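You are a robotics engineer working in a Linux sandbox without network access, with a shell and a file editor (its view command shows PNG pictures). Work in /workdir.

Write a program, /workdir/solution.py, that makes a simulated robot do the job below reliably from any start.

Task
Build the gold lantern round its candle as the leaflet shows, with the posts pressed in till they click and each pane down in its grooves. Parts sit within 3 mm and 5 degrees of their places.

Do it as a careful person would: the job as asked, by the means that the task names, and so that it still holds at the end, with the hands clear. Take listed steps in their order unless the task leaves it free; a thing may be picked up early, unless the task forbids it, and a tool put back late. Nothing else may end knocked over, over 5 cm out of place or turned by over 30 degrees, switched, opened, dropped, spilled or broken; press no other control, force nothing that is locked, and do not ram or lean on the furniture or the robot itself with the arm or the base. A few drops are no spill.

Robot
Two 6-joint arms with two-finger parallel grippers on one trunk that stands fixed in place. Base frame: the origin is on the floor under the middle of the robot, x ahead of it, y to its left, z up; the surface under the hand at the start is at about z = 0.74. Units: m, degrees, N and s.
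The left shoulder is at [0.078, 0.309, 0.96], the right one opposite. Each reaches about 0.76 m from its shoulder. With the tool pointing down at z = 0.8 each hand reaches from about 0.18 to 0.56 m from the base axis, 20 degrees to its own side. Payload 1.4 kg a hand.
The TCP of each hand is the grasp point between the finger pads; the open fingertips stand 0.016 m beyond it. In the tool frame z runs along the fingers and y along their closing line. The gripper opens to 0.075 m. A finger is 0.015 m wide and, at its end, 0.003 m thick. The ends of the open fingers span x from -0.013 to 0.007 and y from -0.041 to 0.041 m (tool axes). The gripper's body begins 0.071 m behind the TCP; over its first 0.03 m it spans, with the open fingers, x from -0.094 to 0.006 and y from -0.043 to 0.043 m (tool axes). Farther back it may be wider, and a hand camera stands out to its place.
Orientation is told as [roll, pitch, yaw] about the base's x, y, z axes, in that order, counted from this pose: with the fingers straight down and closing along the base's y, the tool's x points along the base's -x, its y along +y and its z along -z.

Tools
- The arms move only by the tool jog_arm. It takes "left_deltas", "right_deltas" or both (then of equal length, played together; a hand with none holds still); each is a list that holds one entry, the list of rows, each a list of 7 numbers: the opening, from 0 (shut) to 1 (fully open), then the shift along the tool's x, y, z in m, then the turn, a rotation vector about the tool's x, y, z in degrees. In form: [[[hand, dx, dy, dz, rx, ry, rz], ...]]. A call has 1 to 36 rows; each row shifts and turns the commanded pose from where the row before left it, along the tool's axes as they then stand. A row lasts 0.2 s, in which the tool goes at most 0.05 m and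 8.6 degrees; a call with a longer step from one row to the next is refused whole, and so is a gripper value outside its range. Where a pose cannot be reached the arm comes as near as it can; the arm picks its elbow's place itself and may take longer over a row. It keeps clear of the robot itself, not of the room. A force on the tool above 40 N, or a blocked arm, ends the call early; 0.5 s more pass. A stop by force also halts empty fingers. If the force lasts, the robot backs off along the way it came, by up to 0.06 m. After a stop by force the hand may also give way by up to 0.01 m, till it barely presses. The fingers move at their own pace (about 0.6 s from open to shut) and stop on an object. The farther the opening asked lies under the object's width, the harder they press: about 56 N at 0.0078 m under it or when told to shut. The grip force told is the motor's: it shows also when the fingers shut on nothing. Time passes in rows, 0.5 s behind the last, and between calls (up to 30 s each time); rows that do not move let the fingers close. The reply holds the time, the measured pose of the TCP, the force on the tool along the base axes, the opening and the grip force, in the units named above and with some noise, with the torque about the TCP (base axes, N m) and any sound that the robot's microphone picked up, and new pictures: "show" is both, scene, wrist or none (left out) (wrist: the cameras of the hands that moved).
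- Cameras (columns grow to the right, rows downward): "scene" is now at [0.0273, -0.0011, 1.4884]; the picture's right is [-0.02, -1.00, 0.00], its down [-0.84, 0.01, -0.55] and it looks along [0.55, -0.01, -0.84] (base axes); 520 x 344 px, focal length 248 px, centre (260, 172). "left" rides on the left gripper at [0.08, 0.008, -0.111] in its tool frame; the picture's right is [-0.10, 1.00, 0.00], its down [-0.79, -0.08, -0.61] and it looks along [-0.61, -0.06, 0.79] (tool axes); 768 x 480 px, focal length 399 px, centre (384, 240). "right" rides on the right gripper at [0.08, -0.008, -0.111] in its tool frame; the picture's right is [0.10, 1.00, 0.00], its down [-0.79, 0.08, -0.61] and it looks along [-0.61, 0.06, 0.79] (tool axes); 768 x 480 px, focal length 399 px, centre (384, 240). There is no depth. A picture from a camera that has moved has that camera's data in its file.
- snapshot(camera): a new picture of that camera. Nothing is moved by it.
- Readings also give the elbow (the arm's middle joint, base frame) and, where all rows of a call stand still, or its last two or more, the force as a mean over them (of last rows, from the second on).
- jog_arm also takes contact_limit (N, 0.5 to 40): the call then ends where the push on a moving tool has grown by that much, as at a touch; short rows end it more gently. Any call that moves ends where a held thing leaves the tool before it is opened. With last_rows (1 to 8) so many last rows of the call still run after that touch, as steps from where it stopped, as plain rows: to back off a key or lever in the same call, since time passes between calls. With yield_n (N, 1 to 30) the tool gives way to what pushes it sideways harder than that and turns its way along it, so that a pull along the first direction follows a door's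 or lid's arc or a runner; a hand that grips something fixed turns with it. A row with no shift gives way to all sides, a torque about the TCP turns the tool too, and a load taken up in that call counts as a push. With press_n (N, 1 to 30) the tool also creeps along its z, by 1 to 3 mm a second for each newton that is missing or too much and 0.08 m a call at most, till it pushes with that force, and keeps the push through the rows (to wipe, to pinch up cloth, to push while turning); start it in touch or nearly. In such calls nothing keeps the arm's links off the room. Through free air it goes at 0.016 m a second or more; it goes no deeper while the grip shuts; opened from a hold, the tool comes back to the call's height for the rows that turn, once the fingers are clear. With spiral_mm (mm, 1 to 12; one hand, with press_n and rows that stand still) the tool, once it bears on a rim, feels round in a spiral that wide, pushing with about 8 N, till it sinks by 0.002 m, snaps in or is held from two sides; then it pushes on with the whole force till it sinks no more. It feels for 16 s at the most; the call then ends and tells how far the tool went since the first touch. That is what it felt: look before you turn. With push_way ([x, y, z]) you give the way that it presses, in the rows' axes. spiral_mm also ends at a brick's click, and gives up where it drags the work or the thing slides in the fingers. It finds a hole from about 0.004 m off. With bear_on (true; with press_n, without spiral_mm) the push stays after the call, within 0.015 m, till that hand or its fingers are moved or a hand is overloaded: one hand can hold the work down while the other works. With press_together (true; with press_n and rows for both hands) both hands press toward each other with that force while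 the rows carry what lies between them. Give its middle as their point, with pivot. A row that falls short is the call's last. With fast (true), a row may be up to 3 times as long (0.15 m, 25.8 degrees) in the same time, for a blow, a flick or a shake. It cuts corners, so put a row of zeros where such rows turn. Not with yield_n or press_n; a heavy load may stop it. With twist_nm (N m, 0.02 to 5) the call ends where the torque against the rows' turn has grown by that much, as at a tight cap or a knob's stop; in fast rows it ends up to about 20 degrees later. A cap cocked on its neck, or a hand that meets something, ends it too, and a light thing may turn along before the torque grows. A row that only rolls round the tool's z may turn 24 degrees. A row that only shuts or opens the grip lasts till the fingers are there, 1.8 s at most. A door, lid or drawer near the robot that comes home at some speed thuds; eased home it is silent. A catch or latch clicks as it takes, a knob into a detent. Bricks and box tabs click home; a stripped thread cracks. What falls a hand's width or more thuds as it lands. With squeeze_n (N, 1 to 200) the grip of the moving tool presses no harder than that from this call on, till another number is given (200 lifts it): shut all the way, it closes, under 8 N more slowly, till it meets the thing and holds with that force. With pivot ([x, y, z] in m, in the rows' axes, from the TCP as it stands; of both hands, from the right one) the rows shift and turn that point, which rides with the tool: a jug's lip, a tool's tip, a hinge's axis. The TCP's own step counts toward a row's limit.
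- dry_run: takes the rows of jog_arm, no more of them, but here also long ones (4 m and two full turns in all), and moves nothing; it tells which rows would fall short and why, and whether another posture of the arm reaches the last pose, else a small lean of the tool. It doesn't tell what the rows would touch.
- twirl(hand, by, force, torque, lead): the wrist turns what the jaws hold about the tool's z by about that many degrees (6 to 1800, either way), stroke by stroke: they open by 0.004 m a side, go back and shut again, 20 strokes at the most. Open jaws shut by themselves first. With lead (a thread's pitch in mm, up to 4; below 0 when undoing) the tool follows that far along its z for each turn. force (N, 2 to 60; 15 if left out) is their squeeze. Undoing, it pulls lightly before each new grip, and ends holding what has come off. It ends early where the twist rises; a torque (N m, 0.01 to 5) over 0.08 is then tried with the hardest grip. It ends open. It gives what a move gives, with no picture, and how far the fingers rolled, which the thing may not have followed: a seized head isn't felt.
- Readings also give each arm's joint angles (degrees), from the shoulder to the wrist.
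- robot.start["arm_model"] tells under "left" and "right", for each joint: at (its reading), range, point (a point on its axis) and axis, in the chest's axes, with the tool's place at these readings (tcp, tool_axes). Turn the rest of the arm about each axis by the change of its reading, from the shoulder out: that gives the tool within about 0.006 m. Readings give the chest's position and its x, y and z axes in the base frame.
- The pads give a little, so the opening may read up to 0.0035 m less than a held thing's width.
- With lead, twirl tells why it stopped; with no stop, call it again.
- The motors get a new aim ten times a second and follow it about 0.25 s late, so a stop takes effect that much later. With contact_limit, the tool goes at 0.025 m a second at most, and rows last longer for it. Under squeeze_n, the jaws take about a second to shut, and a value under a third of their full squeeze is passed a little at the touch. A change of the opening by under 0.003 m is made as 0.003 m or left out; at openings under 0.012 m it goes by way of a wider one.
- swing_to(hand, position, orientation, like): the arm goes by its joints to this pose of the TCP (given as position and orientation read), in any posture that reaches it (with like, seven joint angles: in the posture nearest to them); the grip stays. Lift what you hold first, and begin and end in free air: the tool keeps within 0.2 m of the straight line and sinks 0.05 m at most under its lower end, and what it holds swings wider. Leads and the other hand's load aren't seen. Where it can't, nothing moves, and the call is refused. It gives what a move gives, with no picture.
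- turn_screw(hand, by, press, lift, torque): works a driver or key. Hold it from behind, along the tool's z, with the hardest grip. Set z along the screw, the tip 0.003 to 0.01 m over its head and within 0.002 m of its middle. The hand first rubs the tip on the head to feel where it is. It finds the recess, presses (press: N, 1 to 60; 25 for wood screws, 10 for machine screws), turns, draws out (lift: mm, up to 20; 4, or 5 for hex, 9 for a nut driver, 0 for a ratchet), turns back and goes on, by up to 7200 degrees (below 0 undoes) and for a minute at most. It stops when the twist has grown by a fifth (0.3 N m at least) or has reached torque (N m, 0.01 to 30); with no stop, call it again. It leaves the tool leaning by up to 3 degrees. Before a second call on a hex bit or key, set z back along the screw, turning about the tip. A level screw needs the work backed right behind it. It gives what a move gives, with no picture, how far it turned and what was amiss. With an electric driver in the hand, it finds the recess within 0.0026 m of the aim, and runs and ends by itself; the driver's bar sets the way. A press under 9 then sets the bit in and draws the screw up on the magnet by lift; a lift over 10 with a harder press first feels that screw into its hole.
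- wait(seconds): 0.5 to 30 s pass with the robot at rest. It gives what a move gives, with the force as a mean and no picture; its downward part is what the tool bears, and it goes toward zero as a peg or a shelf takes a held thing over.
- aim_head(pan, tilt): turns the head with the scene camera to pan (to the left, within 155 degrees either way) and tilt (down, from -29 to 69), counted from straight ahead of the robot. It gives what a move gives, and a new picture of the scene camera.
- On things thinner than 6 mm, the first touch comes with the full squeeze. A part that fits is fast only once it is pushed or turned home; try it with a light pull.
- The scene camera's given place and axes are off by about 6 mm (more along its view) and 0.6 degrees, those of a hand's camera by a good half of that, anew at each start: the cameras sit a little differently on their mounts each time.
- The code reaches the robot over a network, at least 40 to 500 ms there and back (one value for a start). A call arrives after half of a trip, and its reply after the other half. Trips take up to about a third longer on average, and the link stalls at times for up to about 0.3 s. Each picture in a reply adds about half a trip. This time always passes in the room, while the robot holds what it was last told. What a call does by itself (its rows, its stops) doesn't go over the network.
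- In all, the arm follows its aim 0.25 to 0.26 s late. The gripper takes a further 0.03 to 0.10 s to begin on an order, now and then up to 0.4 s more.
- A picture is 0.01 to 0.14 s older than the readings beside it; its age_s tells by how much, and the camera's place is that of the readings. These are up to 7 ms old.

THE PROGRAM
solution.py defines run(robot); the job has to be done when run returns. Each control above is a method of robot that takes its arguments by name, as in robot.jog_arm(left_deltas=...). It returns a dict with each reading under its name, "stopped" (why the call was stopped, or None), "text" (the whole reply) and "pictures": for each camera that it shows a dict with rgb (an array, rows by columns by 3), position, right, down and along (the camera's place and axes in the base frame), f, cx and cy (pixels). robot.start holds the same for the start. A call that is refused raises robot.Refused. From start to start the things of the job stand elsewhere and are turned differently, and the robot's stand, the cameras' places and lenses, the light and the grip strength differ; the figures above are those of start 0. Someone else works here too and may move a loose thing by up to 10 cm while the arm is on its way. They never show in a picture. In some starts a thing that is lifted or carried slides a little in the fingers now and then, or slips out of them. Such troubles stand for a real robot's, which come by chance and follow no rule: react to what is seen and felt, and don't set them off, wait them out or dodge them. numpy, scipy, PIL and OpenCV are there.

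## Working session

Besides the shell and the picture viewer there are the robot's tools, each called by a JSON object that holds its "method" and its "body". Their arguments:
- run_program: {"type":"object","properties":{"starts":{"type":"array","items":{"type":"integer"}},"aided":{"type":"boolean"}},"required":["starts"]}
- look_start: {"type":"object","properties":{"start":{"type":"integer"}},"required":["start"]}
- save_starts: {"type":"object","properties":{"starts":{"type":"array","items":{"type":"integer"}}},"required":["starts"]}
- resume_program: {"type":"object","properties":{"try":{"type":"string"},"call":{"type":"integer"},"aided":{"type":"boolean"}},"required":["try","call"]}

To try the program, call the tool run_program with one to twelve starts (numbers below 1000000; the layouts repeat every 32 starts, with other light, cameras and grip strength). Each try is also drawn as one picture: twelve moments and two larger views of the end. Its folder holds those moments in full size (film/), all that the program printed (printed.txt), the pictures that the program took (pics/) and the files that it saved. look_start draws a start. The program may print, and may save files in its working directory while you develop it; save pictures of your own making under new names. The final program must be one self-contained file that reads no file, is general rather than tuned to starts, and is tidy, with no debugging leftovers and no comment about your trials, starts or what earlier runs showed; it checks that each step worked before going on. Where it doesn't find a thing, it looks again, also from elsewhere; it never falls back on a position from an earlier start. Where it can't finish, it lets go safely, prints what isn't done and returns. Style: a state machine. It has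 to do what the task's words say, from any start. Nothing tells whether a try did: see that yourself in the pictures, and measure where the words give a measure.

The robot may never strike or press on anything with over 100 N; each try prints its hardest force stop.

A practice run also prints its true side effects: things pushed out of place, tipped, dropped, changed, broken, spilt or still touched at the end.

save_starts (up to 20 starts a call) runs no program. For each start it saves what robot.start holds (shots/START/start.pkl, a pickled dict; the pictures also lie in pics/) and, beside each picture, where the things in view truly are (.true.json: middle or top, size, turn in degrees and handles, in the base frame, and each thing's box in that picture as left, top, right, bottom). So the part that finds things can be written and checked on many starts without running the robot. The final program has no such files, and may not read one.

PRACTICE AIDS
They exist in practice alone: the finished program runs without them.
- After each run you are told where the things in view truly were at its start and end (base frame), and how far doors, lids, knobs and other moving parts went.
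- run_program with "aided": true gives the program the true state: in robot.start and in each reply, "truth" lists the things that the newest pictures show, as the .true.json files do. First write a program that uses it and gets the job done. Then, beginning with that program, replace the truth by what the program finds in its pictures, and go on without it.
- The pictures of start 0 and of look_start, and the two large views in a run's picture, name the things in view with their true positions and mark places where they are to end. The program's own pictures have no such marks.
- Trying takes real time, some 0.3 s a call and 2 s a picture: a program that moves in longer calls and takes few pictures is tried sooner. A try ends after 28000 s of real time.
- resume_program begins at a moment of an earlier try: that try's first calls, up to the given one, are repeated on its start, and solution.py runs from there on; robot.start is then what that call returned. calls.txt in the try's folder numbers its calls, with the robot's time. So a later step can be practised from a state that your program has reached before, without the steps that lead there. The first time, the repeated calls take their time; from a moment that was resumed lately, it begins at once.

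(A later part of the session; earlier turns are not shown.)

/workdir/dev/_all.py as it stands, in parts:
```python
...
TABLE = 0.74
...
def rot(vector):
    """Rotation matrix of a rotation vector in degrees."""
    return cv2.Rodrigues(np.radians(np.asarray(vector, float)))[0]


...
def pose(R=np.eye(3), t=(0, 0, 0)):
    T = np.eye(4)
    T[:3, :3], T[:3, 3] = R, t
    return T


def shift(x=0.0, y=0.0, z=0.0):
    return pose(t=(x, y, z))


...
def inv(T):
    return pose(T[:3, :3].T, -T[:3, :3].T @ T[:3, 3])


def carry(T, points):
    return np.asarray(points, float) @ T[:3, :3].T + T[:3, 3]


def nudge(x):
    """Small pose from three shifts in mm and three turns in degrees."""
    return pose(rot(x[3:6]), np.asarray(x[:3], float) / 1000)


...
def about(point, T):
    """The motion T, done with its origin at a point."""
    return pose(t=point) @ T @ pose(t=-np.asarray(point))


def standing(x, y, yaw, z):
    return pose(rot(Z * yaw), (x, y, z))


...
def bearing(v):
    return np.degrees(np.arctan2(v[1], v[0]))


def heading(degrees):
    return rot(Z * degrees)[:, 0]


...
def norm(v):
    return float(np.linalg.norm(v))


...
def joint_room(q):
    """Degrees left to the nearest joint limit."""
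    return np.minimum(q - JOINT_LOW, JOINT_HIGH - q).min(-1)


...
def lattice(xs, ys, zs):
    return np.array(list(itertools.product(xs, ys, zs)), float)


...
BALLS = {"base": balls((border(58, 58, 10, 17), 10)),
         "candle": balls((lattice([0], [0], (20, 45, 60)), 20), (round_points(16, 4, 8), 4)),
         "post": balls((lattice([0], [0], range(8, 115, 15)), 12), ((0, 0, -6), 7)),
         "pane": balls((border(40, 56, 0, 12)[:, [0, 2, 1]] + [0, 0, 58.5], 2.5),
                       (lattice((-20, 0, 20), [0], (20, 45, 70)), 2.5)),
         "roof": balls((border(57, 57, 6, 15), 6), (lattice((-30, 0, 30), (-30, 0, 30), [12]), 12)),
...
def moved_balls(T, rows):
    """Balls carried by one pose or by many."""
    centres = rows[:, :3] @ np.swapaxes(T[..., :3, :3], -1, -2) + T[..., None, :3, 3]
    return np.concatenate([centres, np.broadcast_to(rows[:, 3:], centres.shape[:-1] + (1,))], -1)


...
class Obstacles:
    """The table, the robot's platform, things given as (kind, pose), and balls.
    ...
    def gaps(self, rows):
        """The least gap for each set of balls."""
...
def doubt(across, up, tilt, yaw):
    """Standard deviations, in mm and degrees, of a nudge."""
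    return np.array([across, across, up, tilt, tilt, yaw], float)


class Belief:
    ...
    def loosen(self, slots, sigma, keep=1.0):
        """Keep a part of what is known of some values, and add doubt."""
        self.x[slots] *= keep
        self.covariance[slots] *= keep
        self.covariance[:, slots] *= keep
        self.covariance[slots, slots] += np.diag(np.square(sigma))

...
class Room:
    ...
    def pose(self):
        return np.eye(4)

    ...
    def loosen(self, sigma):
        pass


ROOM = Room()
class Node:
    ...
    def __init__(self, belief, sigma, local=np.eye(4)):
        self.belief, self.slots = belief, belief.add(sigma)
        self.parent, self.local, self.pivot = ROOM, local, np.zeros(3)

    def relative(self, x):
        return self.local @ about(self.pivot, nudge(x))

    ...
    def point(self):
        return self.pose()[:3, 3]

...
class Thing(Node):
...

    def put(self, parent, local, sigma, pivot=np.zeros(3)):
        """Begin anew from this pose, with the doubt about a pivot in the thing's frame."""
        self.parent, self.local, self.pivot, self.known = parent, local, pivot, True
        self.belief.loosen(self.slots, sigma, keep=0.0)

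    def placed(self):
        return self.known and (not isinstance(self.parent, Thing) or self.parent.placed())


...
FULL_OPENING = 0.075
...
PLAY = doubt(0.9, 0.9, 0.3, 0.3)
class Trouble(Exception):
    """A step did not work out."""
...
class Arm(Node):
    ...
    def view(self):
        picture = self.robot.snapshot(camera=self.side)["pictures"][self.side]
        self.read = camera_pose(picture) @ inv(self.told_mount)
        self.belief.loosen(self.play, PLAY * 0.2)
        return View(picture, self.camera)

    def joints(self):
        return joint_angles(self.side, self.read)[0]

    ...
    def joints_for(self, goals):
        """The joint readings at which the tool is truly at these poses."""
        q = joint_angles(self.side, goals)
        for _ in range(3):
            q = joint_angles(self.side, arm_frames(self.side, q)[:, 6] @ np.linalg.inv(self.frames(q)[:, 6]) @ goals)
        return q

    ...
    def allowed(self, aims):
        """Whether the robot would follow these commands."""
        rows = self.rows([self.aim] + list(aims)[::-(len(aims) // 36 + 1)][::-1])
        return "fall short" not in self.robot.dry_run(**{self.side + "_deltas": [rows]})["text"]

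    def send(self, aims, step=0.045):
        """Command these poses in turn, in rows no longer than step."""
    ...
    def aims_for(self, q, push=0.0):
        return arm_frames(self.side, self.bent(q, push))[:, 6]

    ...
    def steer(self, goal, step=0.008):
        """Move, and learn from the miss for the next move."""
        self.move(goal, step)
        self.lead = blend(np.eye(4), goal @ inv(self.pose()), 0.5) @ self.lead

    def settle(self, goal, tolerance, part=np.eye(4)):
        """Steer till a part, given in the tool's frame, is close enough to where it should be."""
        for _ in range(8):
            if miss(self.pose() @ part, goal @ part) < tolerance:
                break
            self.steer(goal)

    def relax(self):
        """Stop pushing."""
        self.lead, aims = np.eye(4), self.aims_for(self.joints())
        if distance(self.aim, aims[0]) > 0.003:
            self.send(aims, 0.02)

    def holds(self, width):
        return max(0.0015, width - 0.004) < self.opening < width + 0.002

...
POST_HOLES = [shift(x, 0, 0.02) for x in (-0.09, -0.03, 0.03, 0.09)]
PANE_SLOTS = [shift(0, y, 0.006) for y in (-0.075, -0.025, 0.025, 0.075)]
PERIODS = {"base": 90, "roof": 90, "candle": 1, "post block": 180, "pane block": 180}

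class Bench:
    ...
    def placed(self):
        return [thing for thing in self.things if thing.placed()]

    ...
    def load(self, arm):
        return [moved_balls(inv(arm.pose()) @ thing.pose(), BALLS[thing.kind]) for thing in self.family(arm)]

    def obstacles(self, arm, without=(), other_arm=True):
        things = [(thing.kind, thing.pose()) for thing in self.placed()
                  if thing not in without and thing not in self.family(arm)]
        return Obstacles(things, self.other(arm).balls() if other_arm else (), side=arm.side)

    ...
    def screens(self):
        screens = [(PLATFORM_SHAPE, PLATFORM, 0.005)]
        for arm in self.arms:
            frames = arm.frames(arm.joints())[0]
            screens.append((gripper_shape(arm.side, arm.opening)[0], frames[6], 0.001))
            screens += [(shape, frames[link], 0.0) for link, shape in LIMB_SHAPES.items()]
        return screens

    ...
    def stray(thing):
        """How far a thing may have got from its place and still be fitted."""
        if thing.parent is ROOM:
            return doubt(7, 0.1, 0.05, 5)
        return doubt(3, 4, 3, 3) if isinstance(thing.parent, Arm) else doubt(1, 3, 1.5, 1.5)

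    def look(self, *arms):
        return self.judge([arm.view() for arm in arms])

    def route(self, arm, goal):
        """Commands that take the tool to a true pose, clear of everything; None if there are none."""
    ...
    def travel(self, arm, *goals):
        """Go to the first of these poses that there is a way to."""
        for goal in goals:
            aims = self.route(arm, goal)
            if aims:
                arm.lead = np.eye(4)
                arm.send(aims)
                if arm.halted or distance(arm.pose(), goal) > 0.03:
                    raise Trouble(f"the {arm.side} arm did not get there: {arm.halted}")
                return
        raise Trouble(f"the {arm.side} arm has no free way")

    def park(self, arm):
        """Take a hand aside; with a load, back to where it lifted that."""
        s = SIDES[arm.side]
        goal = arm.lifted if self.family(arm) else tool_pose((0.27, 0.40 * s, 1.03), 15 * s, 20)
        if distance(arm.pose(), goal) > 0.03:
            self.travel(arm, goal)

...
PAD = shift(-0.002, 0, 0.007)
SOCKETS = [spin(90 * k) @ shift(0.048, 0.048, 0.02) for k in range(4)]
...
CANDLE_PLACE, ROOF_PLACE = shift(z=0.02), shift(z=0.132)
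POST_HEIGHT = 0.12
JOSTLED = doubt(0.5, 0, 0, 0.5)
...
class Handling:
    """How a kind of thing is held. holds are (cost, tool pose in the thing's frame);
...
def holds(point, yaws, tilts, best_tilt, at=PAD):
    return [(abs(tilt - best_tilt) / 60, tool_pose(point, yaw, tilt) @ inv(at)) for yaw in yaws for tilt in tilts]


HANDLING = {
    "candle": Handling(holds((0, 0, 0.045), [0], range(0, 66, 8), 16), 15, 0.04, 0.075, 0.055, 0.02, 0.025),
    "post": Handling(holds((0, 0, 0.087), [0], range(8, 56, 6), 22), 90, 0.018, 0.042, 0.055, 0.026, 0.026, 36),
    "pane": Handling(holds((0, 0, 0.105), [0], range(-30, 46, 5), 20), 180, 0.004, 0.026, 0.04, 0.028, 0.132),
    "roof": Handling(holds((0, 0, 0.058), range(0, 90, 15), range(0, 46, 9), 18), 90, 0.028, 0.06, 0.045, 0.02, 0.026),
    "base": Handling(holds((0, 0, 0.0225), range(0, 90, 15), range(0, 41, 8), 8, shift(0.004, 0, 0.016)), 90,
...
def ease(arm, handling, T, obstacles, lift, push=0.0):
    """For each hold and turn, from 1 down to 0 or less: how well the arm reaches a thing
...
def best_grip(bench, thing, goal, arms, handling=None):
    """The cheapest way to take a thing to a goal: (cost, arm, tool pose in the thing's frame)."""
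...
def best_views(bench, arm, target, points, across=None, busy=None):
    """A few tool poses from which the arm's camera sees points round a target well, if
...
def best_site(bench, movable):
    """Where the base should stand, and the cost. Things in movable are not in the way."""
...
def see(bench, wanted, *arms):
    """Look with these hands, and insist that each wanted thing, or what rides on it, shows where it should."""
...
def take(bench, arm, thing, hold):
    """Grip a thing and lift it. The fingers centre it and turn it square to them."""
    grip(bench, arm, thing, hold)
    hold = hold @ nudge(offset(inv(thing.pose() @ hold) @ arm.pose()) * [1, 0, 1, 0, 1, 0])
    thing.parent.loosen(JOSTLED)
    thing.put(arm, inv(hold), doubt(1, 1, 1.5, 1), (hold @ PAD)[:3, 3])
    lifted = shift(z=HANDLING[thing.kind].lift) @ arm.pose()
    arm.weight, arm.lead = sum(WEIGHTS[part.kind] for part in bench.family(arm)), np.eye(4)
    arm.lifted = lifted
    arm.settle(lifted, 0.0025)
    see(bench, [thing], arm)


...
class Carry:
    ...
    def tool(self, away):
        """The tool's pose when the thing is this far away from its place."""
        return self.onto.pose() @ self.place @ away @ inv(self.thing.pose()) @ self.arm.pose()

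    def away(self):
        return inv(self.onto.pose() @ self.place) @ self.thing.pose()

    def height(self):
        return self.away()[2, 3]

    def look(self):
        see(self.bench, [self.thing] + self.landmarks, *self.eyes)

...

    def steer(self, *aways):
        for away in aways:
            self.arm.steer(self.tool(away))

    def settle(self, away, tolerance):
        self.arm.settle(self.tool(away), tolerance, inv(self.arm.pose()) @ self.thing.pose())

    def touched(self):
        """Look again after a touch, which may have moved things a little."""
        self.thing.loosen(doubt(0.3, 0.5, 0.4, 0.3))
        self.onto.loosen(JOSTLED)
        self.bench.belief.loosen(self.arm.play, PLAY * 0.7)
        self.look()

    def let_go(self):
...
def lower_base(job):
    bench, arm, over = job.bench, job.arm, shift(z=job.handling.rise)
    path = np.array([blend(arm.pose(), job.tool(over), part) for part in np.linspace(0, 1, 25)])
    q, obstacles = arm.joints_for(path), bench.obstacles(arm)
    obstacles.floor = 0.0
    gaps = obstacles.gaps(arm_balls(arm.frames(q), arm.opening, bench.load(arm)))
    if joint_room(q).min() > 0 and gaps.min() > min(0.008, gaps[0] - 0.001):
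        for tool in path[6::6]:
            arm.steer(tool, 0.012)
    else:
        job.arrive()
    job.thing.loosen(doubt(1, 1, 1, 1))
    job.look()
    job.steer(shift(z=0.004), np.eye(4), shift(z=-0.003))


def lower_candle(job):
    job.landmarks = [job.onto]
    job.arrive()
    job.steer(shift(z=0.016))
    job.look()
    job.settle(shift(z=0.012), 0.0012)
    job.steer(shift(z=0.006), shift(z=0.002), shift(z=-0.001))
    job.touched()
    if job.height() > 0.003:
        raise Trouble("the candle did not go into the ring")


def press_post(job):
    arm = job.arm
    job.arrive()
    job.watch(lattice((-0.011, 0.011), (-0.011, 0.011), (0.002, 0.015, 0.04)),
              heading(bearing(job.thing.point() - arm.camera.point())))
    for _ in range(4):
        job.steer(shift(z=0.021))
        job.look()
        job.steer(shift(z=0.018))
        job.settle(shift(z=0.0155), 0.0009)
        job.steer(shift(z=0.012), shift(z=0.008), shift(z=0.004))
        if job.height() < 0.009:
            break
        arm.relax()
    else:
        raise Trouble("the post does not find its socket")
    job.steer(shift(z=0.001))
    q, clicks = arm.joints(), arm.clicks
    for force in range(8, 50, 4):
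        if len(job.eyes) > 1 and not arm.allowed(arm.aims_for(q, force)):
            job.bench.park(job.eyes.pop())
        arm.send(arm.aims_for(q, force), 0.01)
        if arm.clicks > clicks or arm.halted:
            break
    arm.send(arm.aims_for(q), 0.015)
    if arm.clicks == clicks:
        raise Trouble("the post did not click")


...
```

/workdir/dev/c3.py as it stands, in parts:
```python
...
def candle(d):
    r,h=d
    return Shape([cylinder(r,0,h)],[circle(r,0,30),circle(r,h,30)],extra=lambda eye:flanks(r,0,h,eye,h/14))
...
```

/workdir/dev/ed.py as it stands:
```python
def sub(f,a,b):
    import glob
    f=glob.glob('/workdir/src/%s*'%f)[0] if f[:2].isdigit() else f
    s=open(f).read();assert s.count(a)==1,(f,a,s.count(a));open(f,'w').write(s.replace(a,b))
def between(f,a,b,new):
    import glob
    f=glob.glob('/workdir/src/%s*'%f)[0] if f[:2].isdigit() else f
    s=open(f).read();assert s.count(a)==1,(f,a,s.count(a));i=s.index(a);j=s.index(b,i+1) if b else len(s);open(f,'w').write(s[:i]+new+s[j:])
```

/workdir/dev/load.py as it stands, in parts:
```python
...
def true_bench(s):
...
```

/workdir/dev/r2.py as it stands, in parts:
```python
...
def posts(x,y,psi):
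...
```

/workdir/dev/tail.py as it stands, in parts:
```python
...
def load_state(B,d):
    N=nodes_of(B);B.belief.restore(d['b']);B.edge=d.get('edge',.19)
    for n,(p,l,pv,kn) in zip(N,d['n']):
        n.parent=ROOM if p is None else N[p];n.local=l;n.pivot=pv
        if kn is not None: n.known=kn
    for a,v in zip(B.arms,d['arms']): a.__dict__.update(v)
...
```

View /workdir/view/a.png

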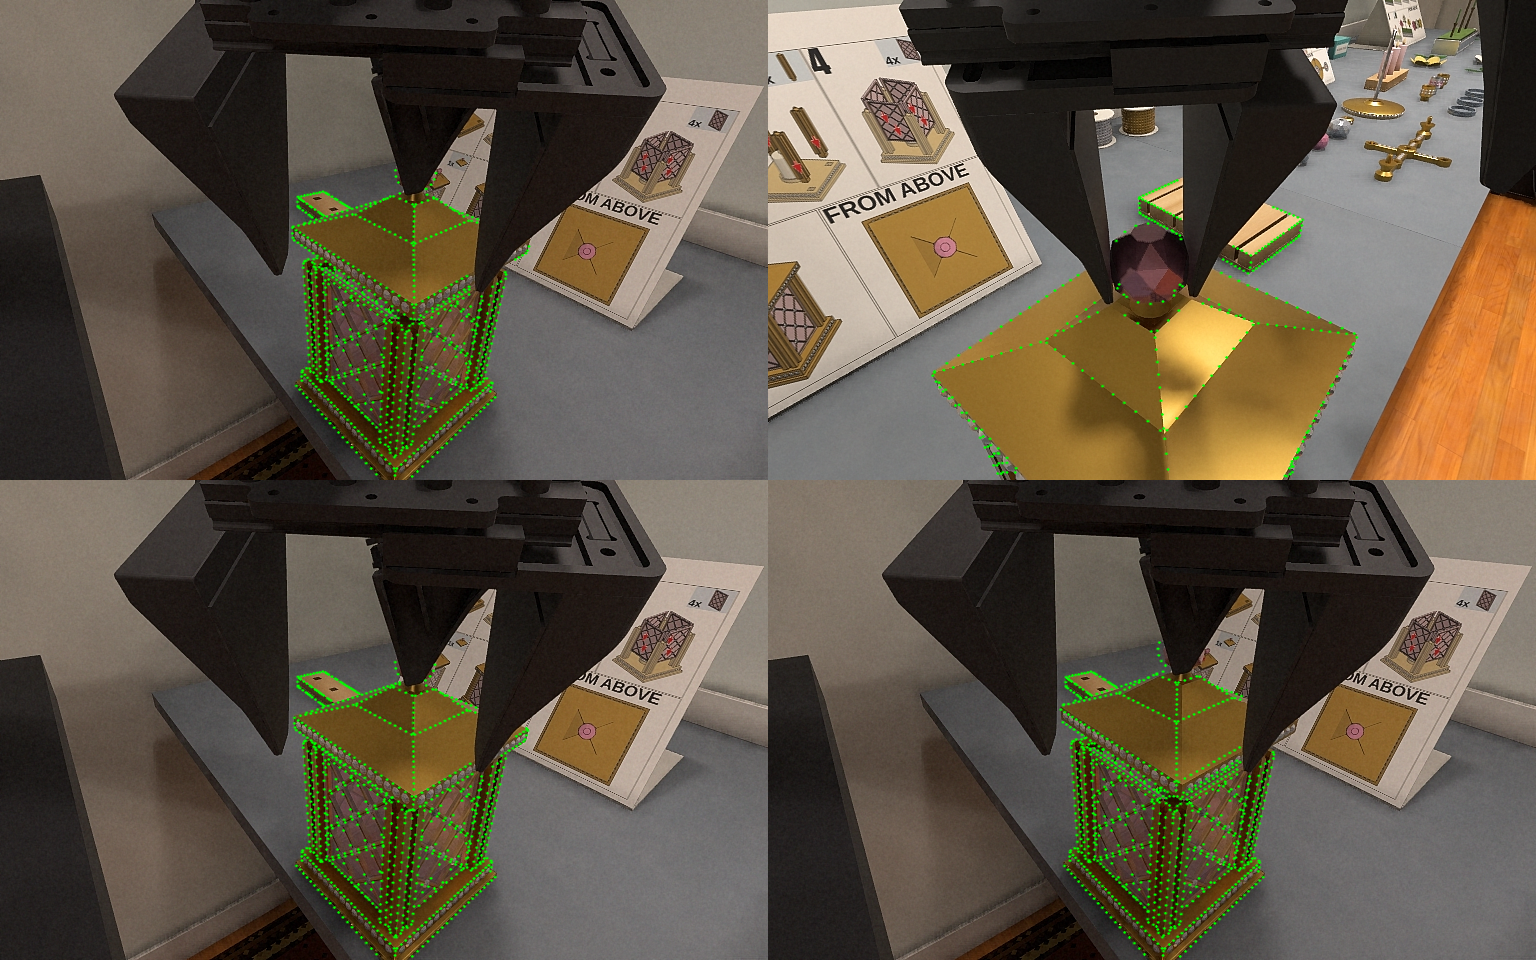

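```bash
cd /workdir/dev; python - <<'E'
from ed import *
# pivot becomes a frame
sub('28','self.parent, self.local, self.pivot = ROOM, local, np.zeros(3)','self.parent, self.local, self.pivot = ROOM, local, np.eye(4)')
sub('28','return self.local @ about(self.pivot, nudge(x))','return self.local @ self.pivot @ nudge(x) @ inv(self.pivot)')
sub('28','''    def put(self, parent, local, sigma, pivot=np.zeros(3)):
        """Begin anew from this pose, with the doubt about a pivot in the thing's frame."""''','''    def put(self, parent, local, sigma, pivot=np.eye(4)):
        """Begin anew from this pose. The doubt applies in the frame pivot, given in the thing's."""''')
sub('48','''PERIODS = {''','''SLIDING, SWIVELLING = np.array([1, 0, 1, 0, 0.6, 0]), np.array([0.5, 0, 0.5, 0.6, 0.6, 0.6])
SLACK = {"post": SLIDING, "pane": SLIDING, "candle": SLIDING, "roof": SWIVELLING, "base": SWIVELLING}
PERIODS = {''')
sub('48','''            for arm in self.arms:
                self.belief.loosen(arm.play, PLAY * 4 * (astray and any(view.camera is arm.camera for view in views)))
''','''            for arm in self.arms:
                looking = any(view.camera is arm.camera for view in views)
                self.belief.loosen(arm.play, PLAY * 4 * (astray and looking or any(t.parent is arm for t in suspects)))
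''')
sub('48','return doubt(3, 4, 3, 3) if isinstance(thing.parent, Arm)','return SLACK[thing.kind] * 7 if isinstance(thing.parent, Arm)')
sub('48','''        for goal in goals:
            aims = self.route(arm, goal)
''','''        for goal in goals:
            aims = joint_room(arm.joints_for(goal)[0]) > (-5 if goal is goals[-1] else 3) and self.route(arm, goal)
''')
sub('52','''"pane": Handling(holds((0, 0, 0.105), [0], range(-30, 46, 5), 20), 180, 0.004, 0.026, 0.04, 0.028, 0.132),''',
 '''"pane": Handling(holds((0, 0, 0.096), [0], range(-30, 46, 5), 20), 180, 0.004, 0.026, 0.047, 0.028, 0.132),''')
sub('56','''    thing.put(arm, inv(hold), doubt(1, 1, 1.5, 1), (hold @ PAD)[:3, 3])
''','''    thing.put(arm, inv(hold), SLACK[thing.kind] * 2 + [0, 0.2, 0, 0.3, 0, 0.5], hold @ PAD)
''')
between('56','    def look(self):\n        see(self.bench, [self.thing]','    def steer(self, *aways)','''    def look(self, slid=0.0):
        """Look, allowing for a slide in the fingers by some mm."""
        self.thing.loosen(SLACK[self.thing.kind] * slid)
        see(self.bench, [self.thing] + self.landmarks, *self.eyes)

    def arrive(self):
        self.bench.park(self.bench.other(self.arm))
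        for _ in range(3):
            self.bench.travel(self.arm, *[self.tool(shift(z=self.handling.rise + extra)) for extra in (0.014, 0)])
            self.look(5)
            if norm(self.away()[:2, 3]) < 0.015:
                return
        raise Trouble(f"the {self.thing.kind} does not get over its place")

    def watch(self, points, across):
        """Bring the other hand to where it sees some points at the place, across a direction."""
        other, points = self.bench.other(self.arm), carry(self.onto.pose() @ self.place, points)
        tools = np.array([self.tool(shift(z=self.height() * part)) for part in (0.8, 1, 0.4, 0)])
        goals = best_views(self.bench, other, points.mean(0), points, across, (tools, self.bench.load(self.arm)))
        if goals:
            other.asked_opening = FULL_OPENING
            self.bench.travel(other, *goals)
            self.eyes, self.landmarks = [self.arm, other], [self.onto]
            self.look(5)

    def tries(self, failure):
        """Count off tries. After each that failed, stop pushing and trust less what was seen."""
        for count in range(4):
            yield shift(*self.bench.random.normal(size=2) * 0.0003 * count)
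            self.arm.relax()
            self.thing.loosen(SLACK[self.thing.kind] * 4 + 0.15)
            self.onto.loosen(JOSTLED * 2)
            for arm in self.eyes:
                self.bench.belief.loosen(arm.play, PLAY * 2)
        raise Trouble(failure)

''')
sub('56','''        self.thing.loosen(doubt(0.3, 0.5, 0.4, 0.3))
        self.onto.loosen(JOSTLED)
        self.bench.belief.loosen(self.arm.play, PLAY * 0.7)
        self.look()
''','''        self.onto.loosen(JOSTLED)
        self.bench.belief.loosen(self.arm.play, PLAY * 0.7)
        self.look(0.8)
''')
sub('56','''    job.thing.loosen(doubt(1, 1, 1, 1))
    job.look()
''','''    job.look(3)
''')
between('56','def lower_candle',None,'''def lower_candle(job):
    job.landmarks = [job.onto]
    job.arrive()
    for aside in job.tries("the candle does not go into the ring"):
        job.steer(shift(z=0.016))
        job.look()
        job.settle(aside @ shift(z=0.012), 0.0012)
        job.steer(*[aside @ shift(z=z) for z in (0.006, 0.002, -0.001)])
        job.touched()
        if job.height() < 0.003:
            return


def press_post(job):
    arm, clicks = job.arm, job.arm.clicks
    job.arrive()
    job.watch(lattice((-0.011, 0.011), (-0.011, 0.011), (0.002, 0.015, 0.04)),
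              heading(bearing(job.thing.point() - arm.camera.point())))
    for aside in job.tries("the post does not find its socket"):
        job.steer(shift(z=0.021))
        job.look()
        job.steer(shift(z=0.018))
        job.settle(aside @ shift(z=0.0155), 0.0009)
        job.steer(*[aside @ shift(z=z) for z in (0.012, 0.008, 0.004)])
        if job.height() < 0.009 or arm.clicks > clicks:
            break
    job.steer(shift(z=0.001))
    q = arm.joints()
    for force in range(8, 50, 4):
        if arm.clicks > clicks or arm.halted:
            break
        if len(job.eyes) > 1 and not arm.allowed(arm.aims_for(q, force)):
            job.bench.park(job.eyes.pop())
        arm.send(arm.aims_for(q, force), 0.01)
    arm.send(arm.aims_for(q), 0.015)
    if arm.clicks == clicks:
        raise Trouble("the post did not click")


def slide_pane(job):
    """One corner goes into its groove first, and its post guides the other corner in."""
    def cocked(x, z, tilt=3.0):
        return pose(rot(Y * tilt), (x / 1000, 0, POST_HEIGHT + z / 1000))

    job.arrive()
    job.watch(lattice((-0.043, -0.035, 0.035, 0.043), [0], (0.11, 0.123, 0.135)),
              (job.onto.pose() @ job.place)[:3, 0])
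    for aside in job.tries("the pane does not find its grooves"):
        job.steer(cocked(-1, 11))
        job.look()
        job.steer(cocked(-1, 7))
        job.settle(aside @ cocked(-1.2, 4.5), 0.0009)
        job.steer(*[aside @ cocked(*way) for way in ((-1.2, 1.5), (-1, -1), (0.6, -3), (1.2, -6), (1.2, -9, 2))])
        job.touched()
        if job.height() < POST_HEIGHT - 0.005:
            break
    job.steer(*[shift(z=z) for z in (0.105, 0.09, 0.07, 0.05, 0.03, 0.012, 0.003, -0.002)])
    job.touched()


def lower_roof(job):
    job.arrive()
    job.watch(lattice((-0.06, 0.06), (-0.06, 0.06), (-0.1, -0.05, -0.01, 0.02)),
              heading(bearing(job.thing.point() - job.arm.camera.point())))
    for aside in job.tries("the roof does not go down over the posts"):
        job.steer(shift(z=0.018))
        job.look()
        job.steer(shift(z=0.014))
        job.settle(aside @ shift(z=0.0105), 0.0009)
        job.steer(*[aside @ shift(z=z) for z in (0.007, 0.003, -0.001)])
        job.touched()
        if job.height() < 0.0028:
            return
''')
E
sed -i 's/n.pivot=pv$/n.pivot=pv if pv.ndim==2 else pose(t=pv)/' tail.py; grep -h "LEFT roof" ../runs/022_*/log.txt | sed 's/  */ /g'; cat p2.py | head -40
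```

```text
 LEFT roof left [-0.49 -0.42 2.69 0.04 0.26 0.11] [-0.2 0.17 1.58 0.47 -0.32 -0.1 ]
 LEFT roof left [-1.85 0.39 2.79 0.02 0.14 0.12] [-0.78 0.32 2.05 0.53 -0.72 -0.21]
 LEFT roof left [ 1.05 -2.17 2.16 -0.06 0.26 -0.07] [-0.01 -0.45 1.29 0.69 0.48 0.12]
 LEFT roof right [-0.14 -1.96 1.74 0.44 0.16 -0.18] [-0.06 -0.38 1.72 0.67 -0.22 -0.09]
 LEFT roof left [ 0.89 -1.76 2.71 0.01 -0.11 0.37] [ 0.17 -0.2 2.09 0.29 -0.39 0.01]
 LEFT roof right [ 0.37 0.99 1.55 -0.48 0.32 -0.06] [ 0.12 0.45 1.17 -0.61 0.19 0.04]
 LEFT roof left [ 0.97 -0.86 2.36 0.26 0.1 0.23] [ 0.43 -0.22 2.1 0.44 -0.31 0.14]
 LEFT roof left [ 0.41 0.93 1.57 -0.07 -0.1 0.06] [-0.23 0.05 1.2 -0.52 0.14 0.21]
from load import *
for s in range(32):
    B=true_bench(s);t=time.time();o='%2d'%s
    B.candle.put(B.base,CANDLE_PLACE,np.zeros(6))
    c,T=best_site(B,[B.base,B.candle]);B.base.local=T
    for p,S in zip(B.posts,SOCKETS): p.put(B.base,S,np.zeros(6))
    g=max(GROOVES,key=lambda S:norm((T@S)[:2,3]-arm_foot('right')[:2]))
    cs=[best_grip(B,p,T@g,B.arms)[0] for p in B.panes];o+=' %s'%np.array(cs)
    if max(cs)>1.6:
        t=time.time();c,h,hold,way=best_draw(B,B.panes,T@g);o+=' draw %.2f %s %.1fs'%(c,None if way is None else way[:2,3],time.time()-t)
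    print(o)
```

```bash
cd /workdir/dev; cat > p3.py <<'E'
from load import *
rng=np.random.default_rng(0)
TIP=shift(-0.002,0,0.013)
def H(kind):
    h=HANDLING[kind]
    if kind=='post': hs=holds((0,0,.087),[0],range(40,76,5),40,TIP)+holds((0,0,.087),[0],range(-75,-39,5),-20,TIP)
    else: hs=holds((0,0,.045),[0],range(40,86,5),40)+holds((0,0,.045),[0],range(-85,-39,5),-20)
    return Handling(hs,360/len(h.turns),h.width,.06 if kind=='post' else .075,.04,.02,h.rise,h.push)
for s in (0,3,7,12):
  B=true_bench(s);B.candle.put(B.base,CANDLE_PLACE,np.zeros(6));c,T=best_site(B,[B.base,B.candle]);B.base.local=T
  for kind in('post','candle'):
    th=B.posts[0] if kind=='post' else B.candle;h=H(kind);r=h.width/2;L=.06 if kind=='post' else .03
    places=SOCKETS if kind=='post' else [CANDLE_PLACE]
    print(s,kind,'base',T[:2,3])
    if kind=='post':
      for a in B.arms:
        for p in places:
            e=ease(a,h,T@p,B.obstacles(a,[th],other_arm=False),h.rise,h.push).max(1);print('  ',a.side,p[:2,3],e.round(1))
    for x,y in((.33,.15),(.42,.1),(.5,.05),(.45,-.15)):
        o=''
        for yaw in range(0,360,30):
            th.put(ROOM,standing(x,y,yaw,TABLE+r)@pose(rot(Y*90))@shift(z=-L),np.zeros(6))
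            ob=Obstacles([(t.kind,t.pose()) for t in B.placed() if t is not th],table=False)
            if ob.gaps(moved_balls(th.pose(),BALLS[kind]))<0: o+='   x ';continue
            c,a,_=min((best_grip(B,th,T@p,B.arms,h) for p in places),key=lambda o:o[0]);o+=' %3.1f%s'%(c,a.side[0])
        print('  ',x,y,o)
    B.candle.put(B.base,CANDLE_PLACE,np.zeros(6));B.posts[0].put(B.post_block,POST_HOLES[0],np.zeros(6))
  if s==3: break
E
python p3.py
```

```text
0 post base [ 0.34 -0.09]
   left [0.05 0.05] [ 1.   1.   1.   1.   1.   1.   1.   0.7 -1.  -0.7 -0.1  0.   0.1  0.2  0.2  0.2]
   left [-0.05  0.05] [ 1.   1.   1.   1.   1.   1.   1.   0.8 -1.  -1.  -1.  -0.6 -0.3 -0.2 -0.1 -0.1]
   left [-0.05 -0.05] [ 1.   1.   1.   1.   1.   1.   1.   0.8 -1.  -1.  -1.  -1.  -1.  -1.  -1.  -1. ]
   left [ 0.05 -0.05] [ 1.   1.   1.   1.   1.   1.   1.   0.8 -1.  -1.  -1.  -1.  -1.  -1.  -1.  -1. ]
   right [0.05 0.05] [ 1.   1.   1.   0.6  0.2  1.   0.5  0.5 -1.  -1.  -1.  -0.7 -0.4 -0.2 -0.1 -0.1]
   right [-0.05  0.05] [-0.1 -1.  -1.  -1.  -1.  -0.3  0.2  0.2 -1.  -1.  -1.  -1.  -1.  -1.  -1.  -0.9]
   right [-0.05 -0.05] [-1.  -1.  -1.  -1.  -1.  -1.  -0.7 -0.2 -0.7 -0.   0.1  0.2  0.2 -0.3 -0.6 -0.3]
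   right [ 0.05 -0.05] [ 0.2 -0.8 -1.  -1.  -1.  -0.7 -1.  -1.  -1.  -1.  -1.  -1.  -1.  -0.7 -0.7 -0.3]
   0.33 0.15  1.3l infl 1.3l 1.1l 3.8l infl 2.0r 1.4l 1.1l 1.2l 1.1r 1.4l
   0.42 0.1  infl infl   x    x  infl 1.6r 3.7r 1.2l   x    x  1.1r infl
   0.5 0.05  infl infl 1.5l 1.4l 3.8l 1.1r 3.7r 1.3l 1.5l 3.7r infl infl
   0.45 -0.15    x  infl infl 1.8r infl   x    x  infl infl infl 1.7r   x 
0 candle base [ 0.34 -0.09]
   0.33 0.15  0.9l infl 0.6l 0.3l 0.9l 2.5l 2.6r 0.6l 0.1l 0.4l 0.4r 1.4l
   0.42 0.1  infl infl 1.8l   x  0.9l 2.0r 1.0l 0.3l 0.3l 0.9r 0.1r infl
   0.5 0.05  infl infl 1.4l 0.8l 1.0l 0.2r 0.9l 0.7l 0.9r 0.9r 2.0r infl
   0.45 -0.15  infl infl 2.0l 1.0l 1.5l 1.1l 0.9r 1.3r infl infl 1.4r infl
3 post base [ 0.32 -0.05]
   left [0.05 0.05] [ 1.   1.   1.   1.   1.   1.   1.   1.  -1.  -1.  -1.  -1.  -1.  -1.  -1.  -0.7]
   left [-0.05  0.05] [-0.5 -1.  -1.  -1.  -1.  -0.7 -0.3 -0.  -1.  -1.  -1.  -1.  -1.  -1.  -1.  -1. ]
   left [-0.05 -0.05] [ 0.3  0.2 -0.5 -0.5  0.3  0.7  0.5  0.2 -1.  -1.  -1.  -1.  -1.  -1.  -1.  -1. ]
   left [ 0.05 -0.05] [ 1.   1.   1.   1.   1.   1.   1.   0.8 -1.  -1.  -1.  -1.  -1.  -1.  -0.6  0. ]
   right [0.05 0.05] [ 1.   1.   1.   1.   1.   1.   1.   0.8 -1.  -1.  -1.  -0.7 -0.4 -0.3 -0.2 -0.1]
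   right [-0.05  0.05] [ 0.2 -0.2 -0.5 -0.8 -0.5 -0.3  0.1  0.6 -1.  -1.  -1.  -1.  -1.  -1.  -1.  -1. ]
   right [-0.05 -0.05] [0.7 0.6 0.5 0.5 0.6 0.8 0.8 0.6 0.6 0.8 1.  1.  1.  0.9 0.8 0.7]
   right [ 0.05 -0.05] [ 0.1 -0.9 -1.  -1.  -1.  -1.  -1.  -1.  -1.  -1.  -1.  -1.  -1.  -0.4 -0.1  0.2]
   0.33 0.15  infl 2.4l 1.4l infl infl 2.8r 1.5r 1.4l 1.2l   x  1.2r 1.4l
   0.42 0.1  infl infl infl 1.3l infl 1.4r 2.3r 1.3l 1.4l 1.4l 1.1r infl
   0.5 0.05  infl infl 1.5l infl infl 1.1r 2.3r 1.3l 1.5l 2.3r infl infl
   0.45 -0.15  infl infl infl   x    x  infl 2.3r 2.3r infl infl infl   x 
3 candle base [ 0.32 -0.05]
   0.33 0.15  infl infl 0.6l 2.1l 0.9l 2.5l 2.1r 0.6l 0.3l 0.4l 0.6r 1.4l
   0.42 0.1  infl infl infl 1.0l 1.0l 0.9l 0.9l 0.5l 0.3l 0.9r 0.1r infl
   0.5 0.05  infl infl 1.2l infl 0.9l 0.1r 0.9l 0.7l 0.9r 0.9r 2.0r infl
   0.45 -0.15  infl infl 2.0l 0.9l 0.6r 1.0l 0.9r infl infl infl infl infl
```

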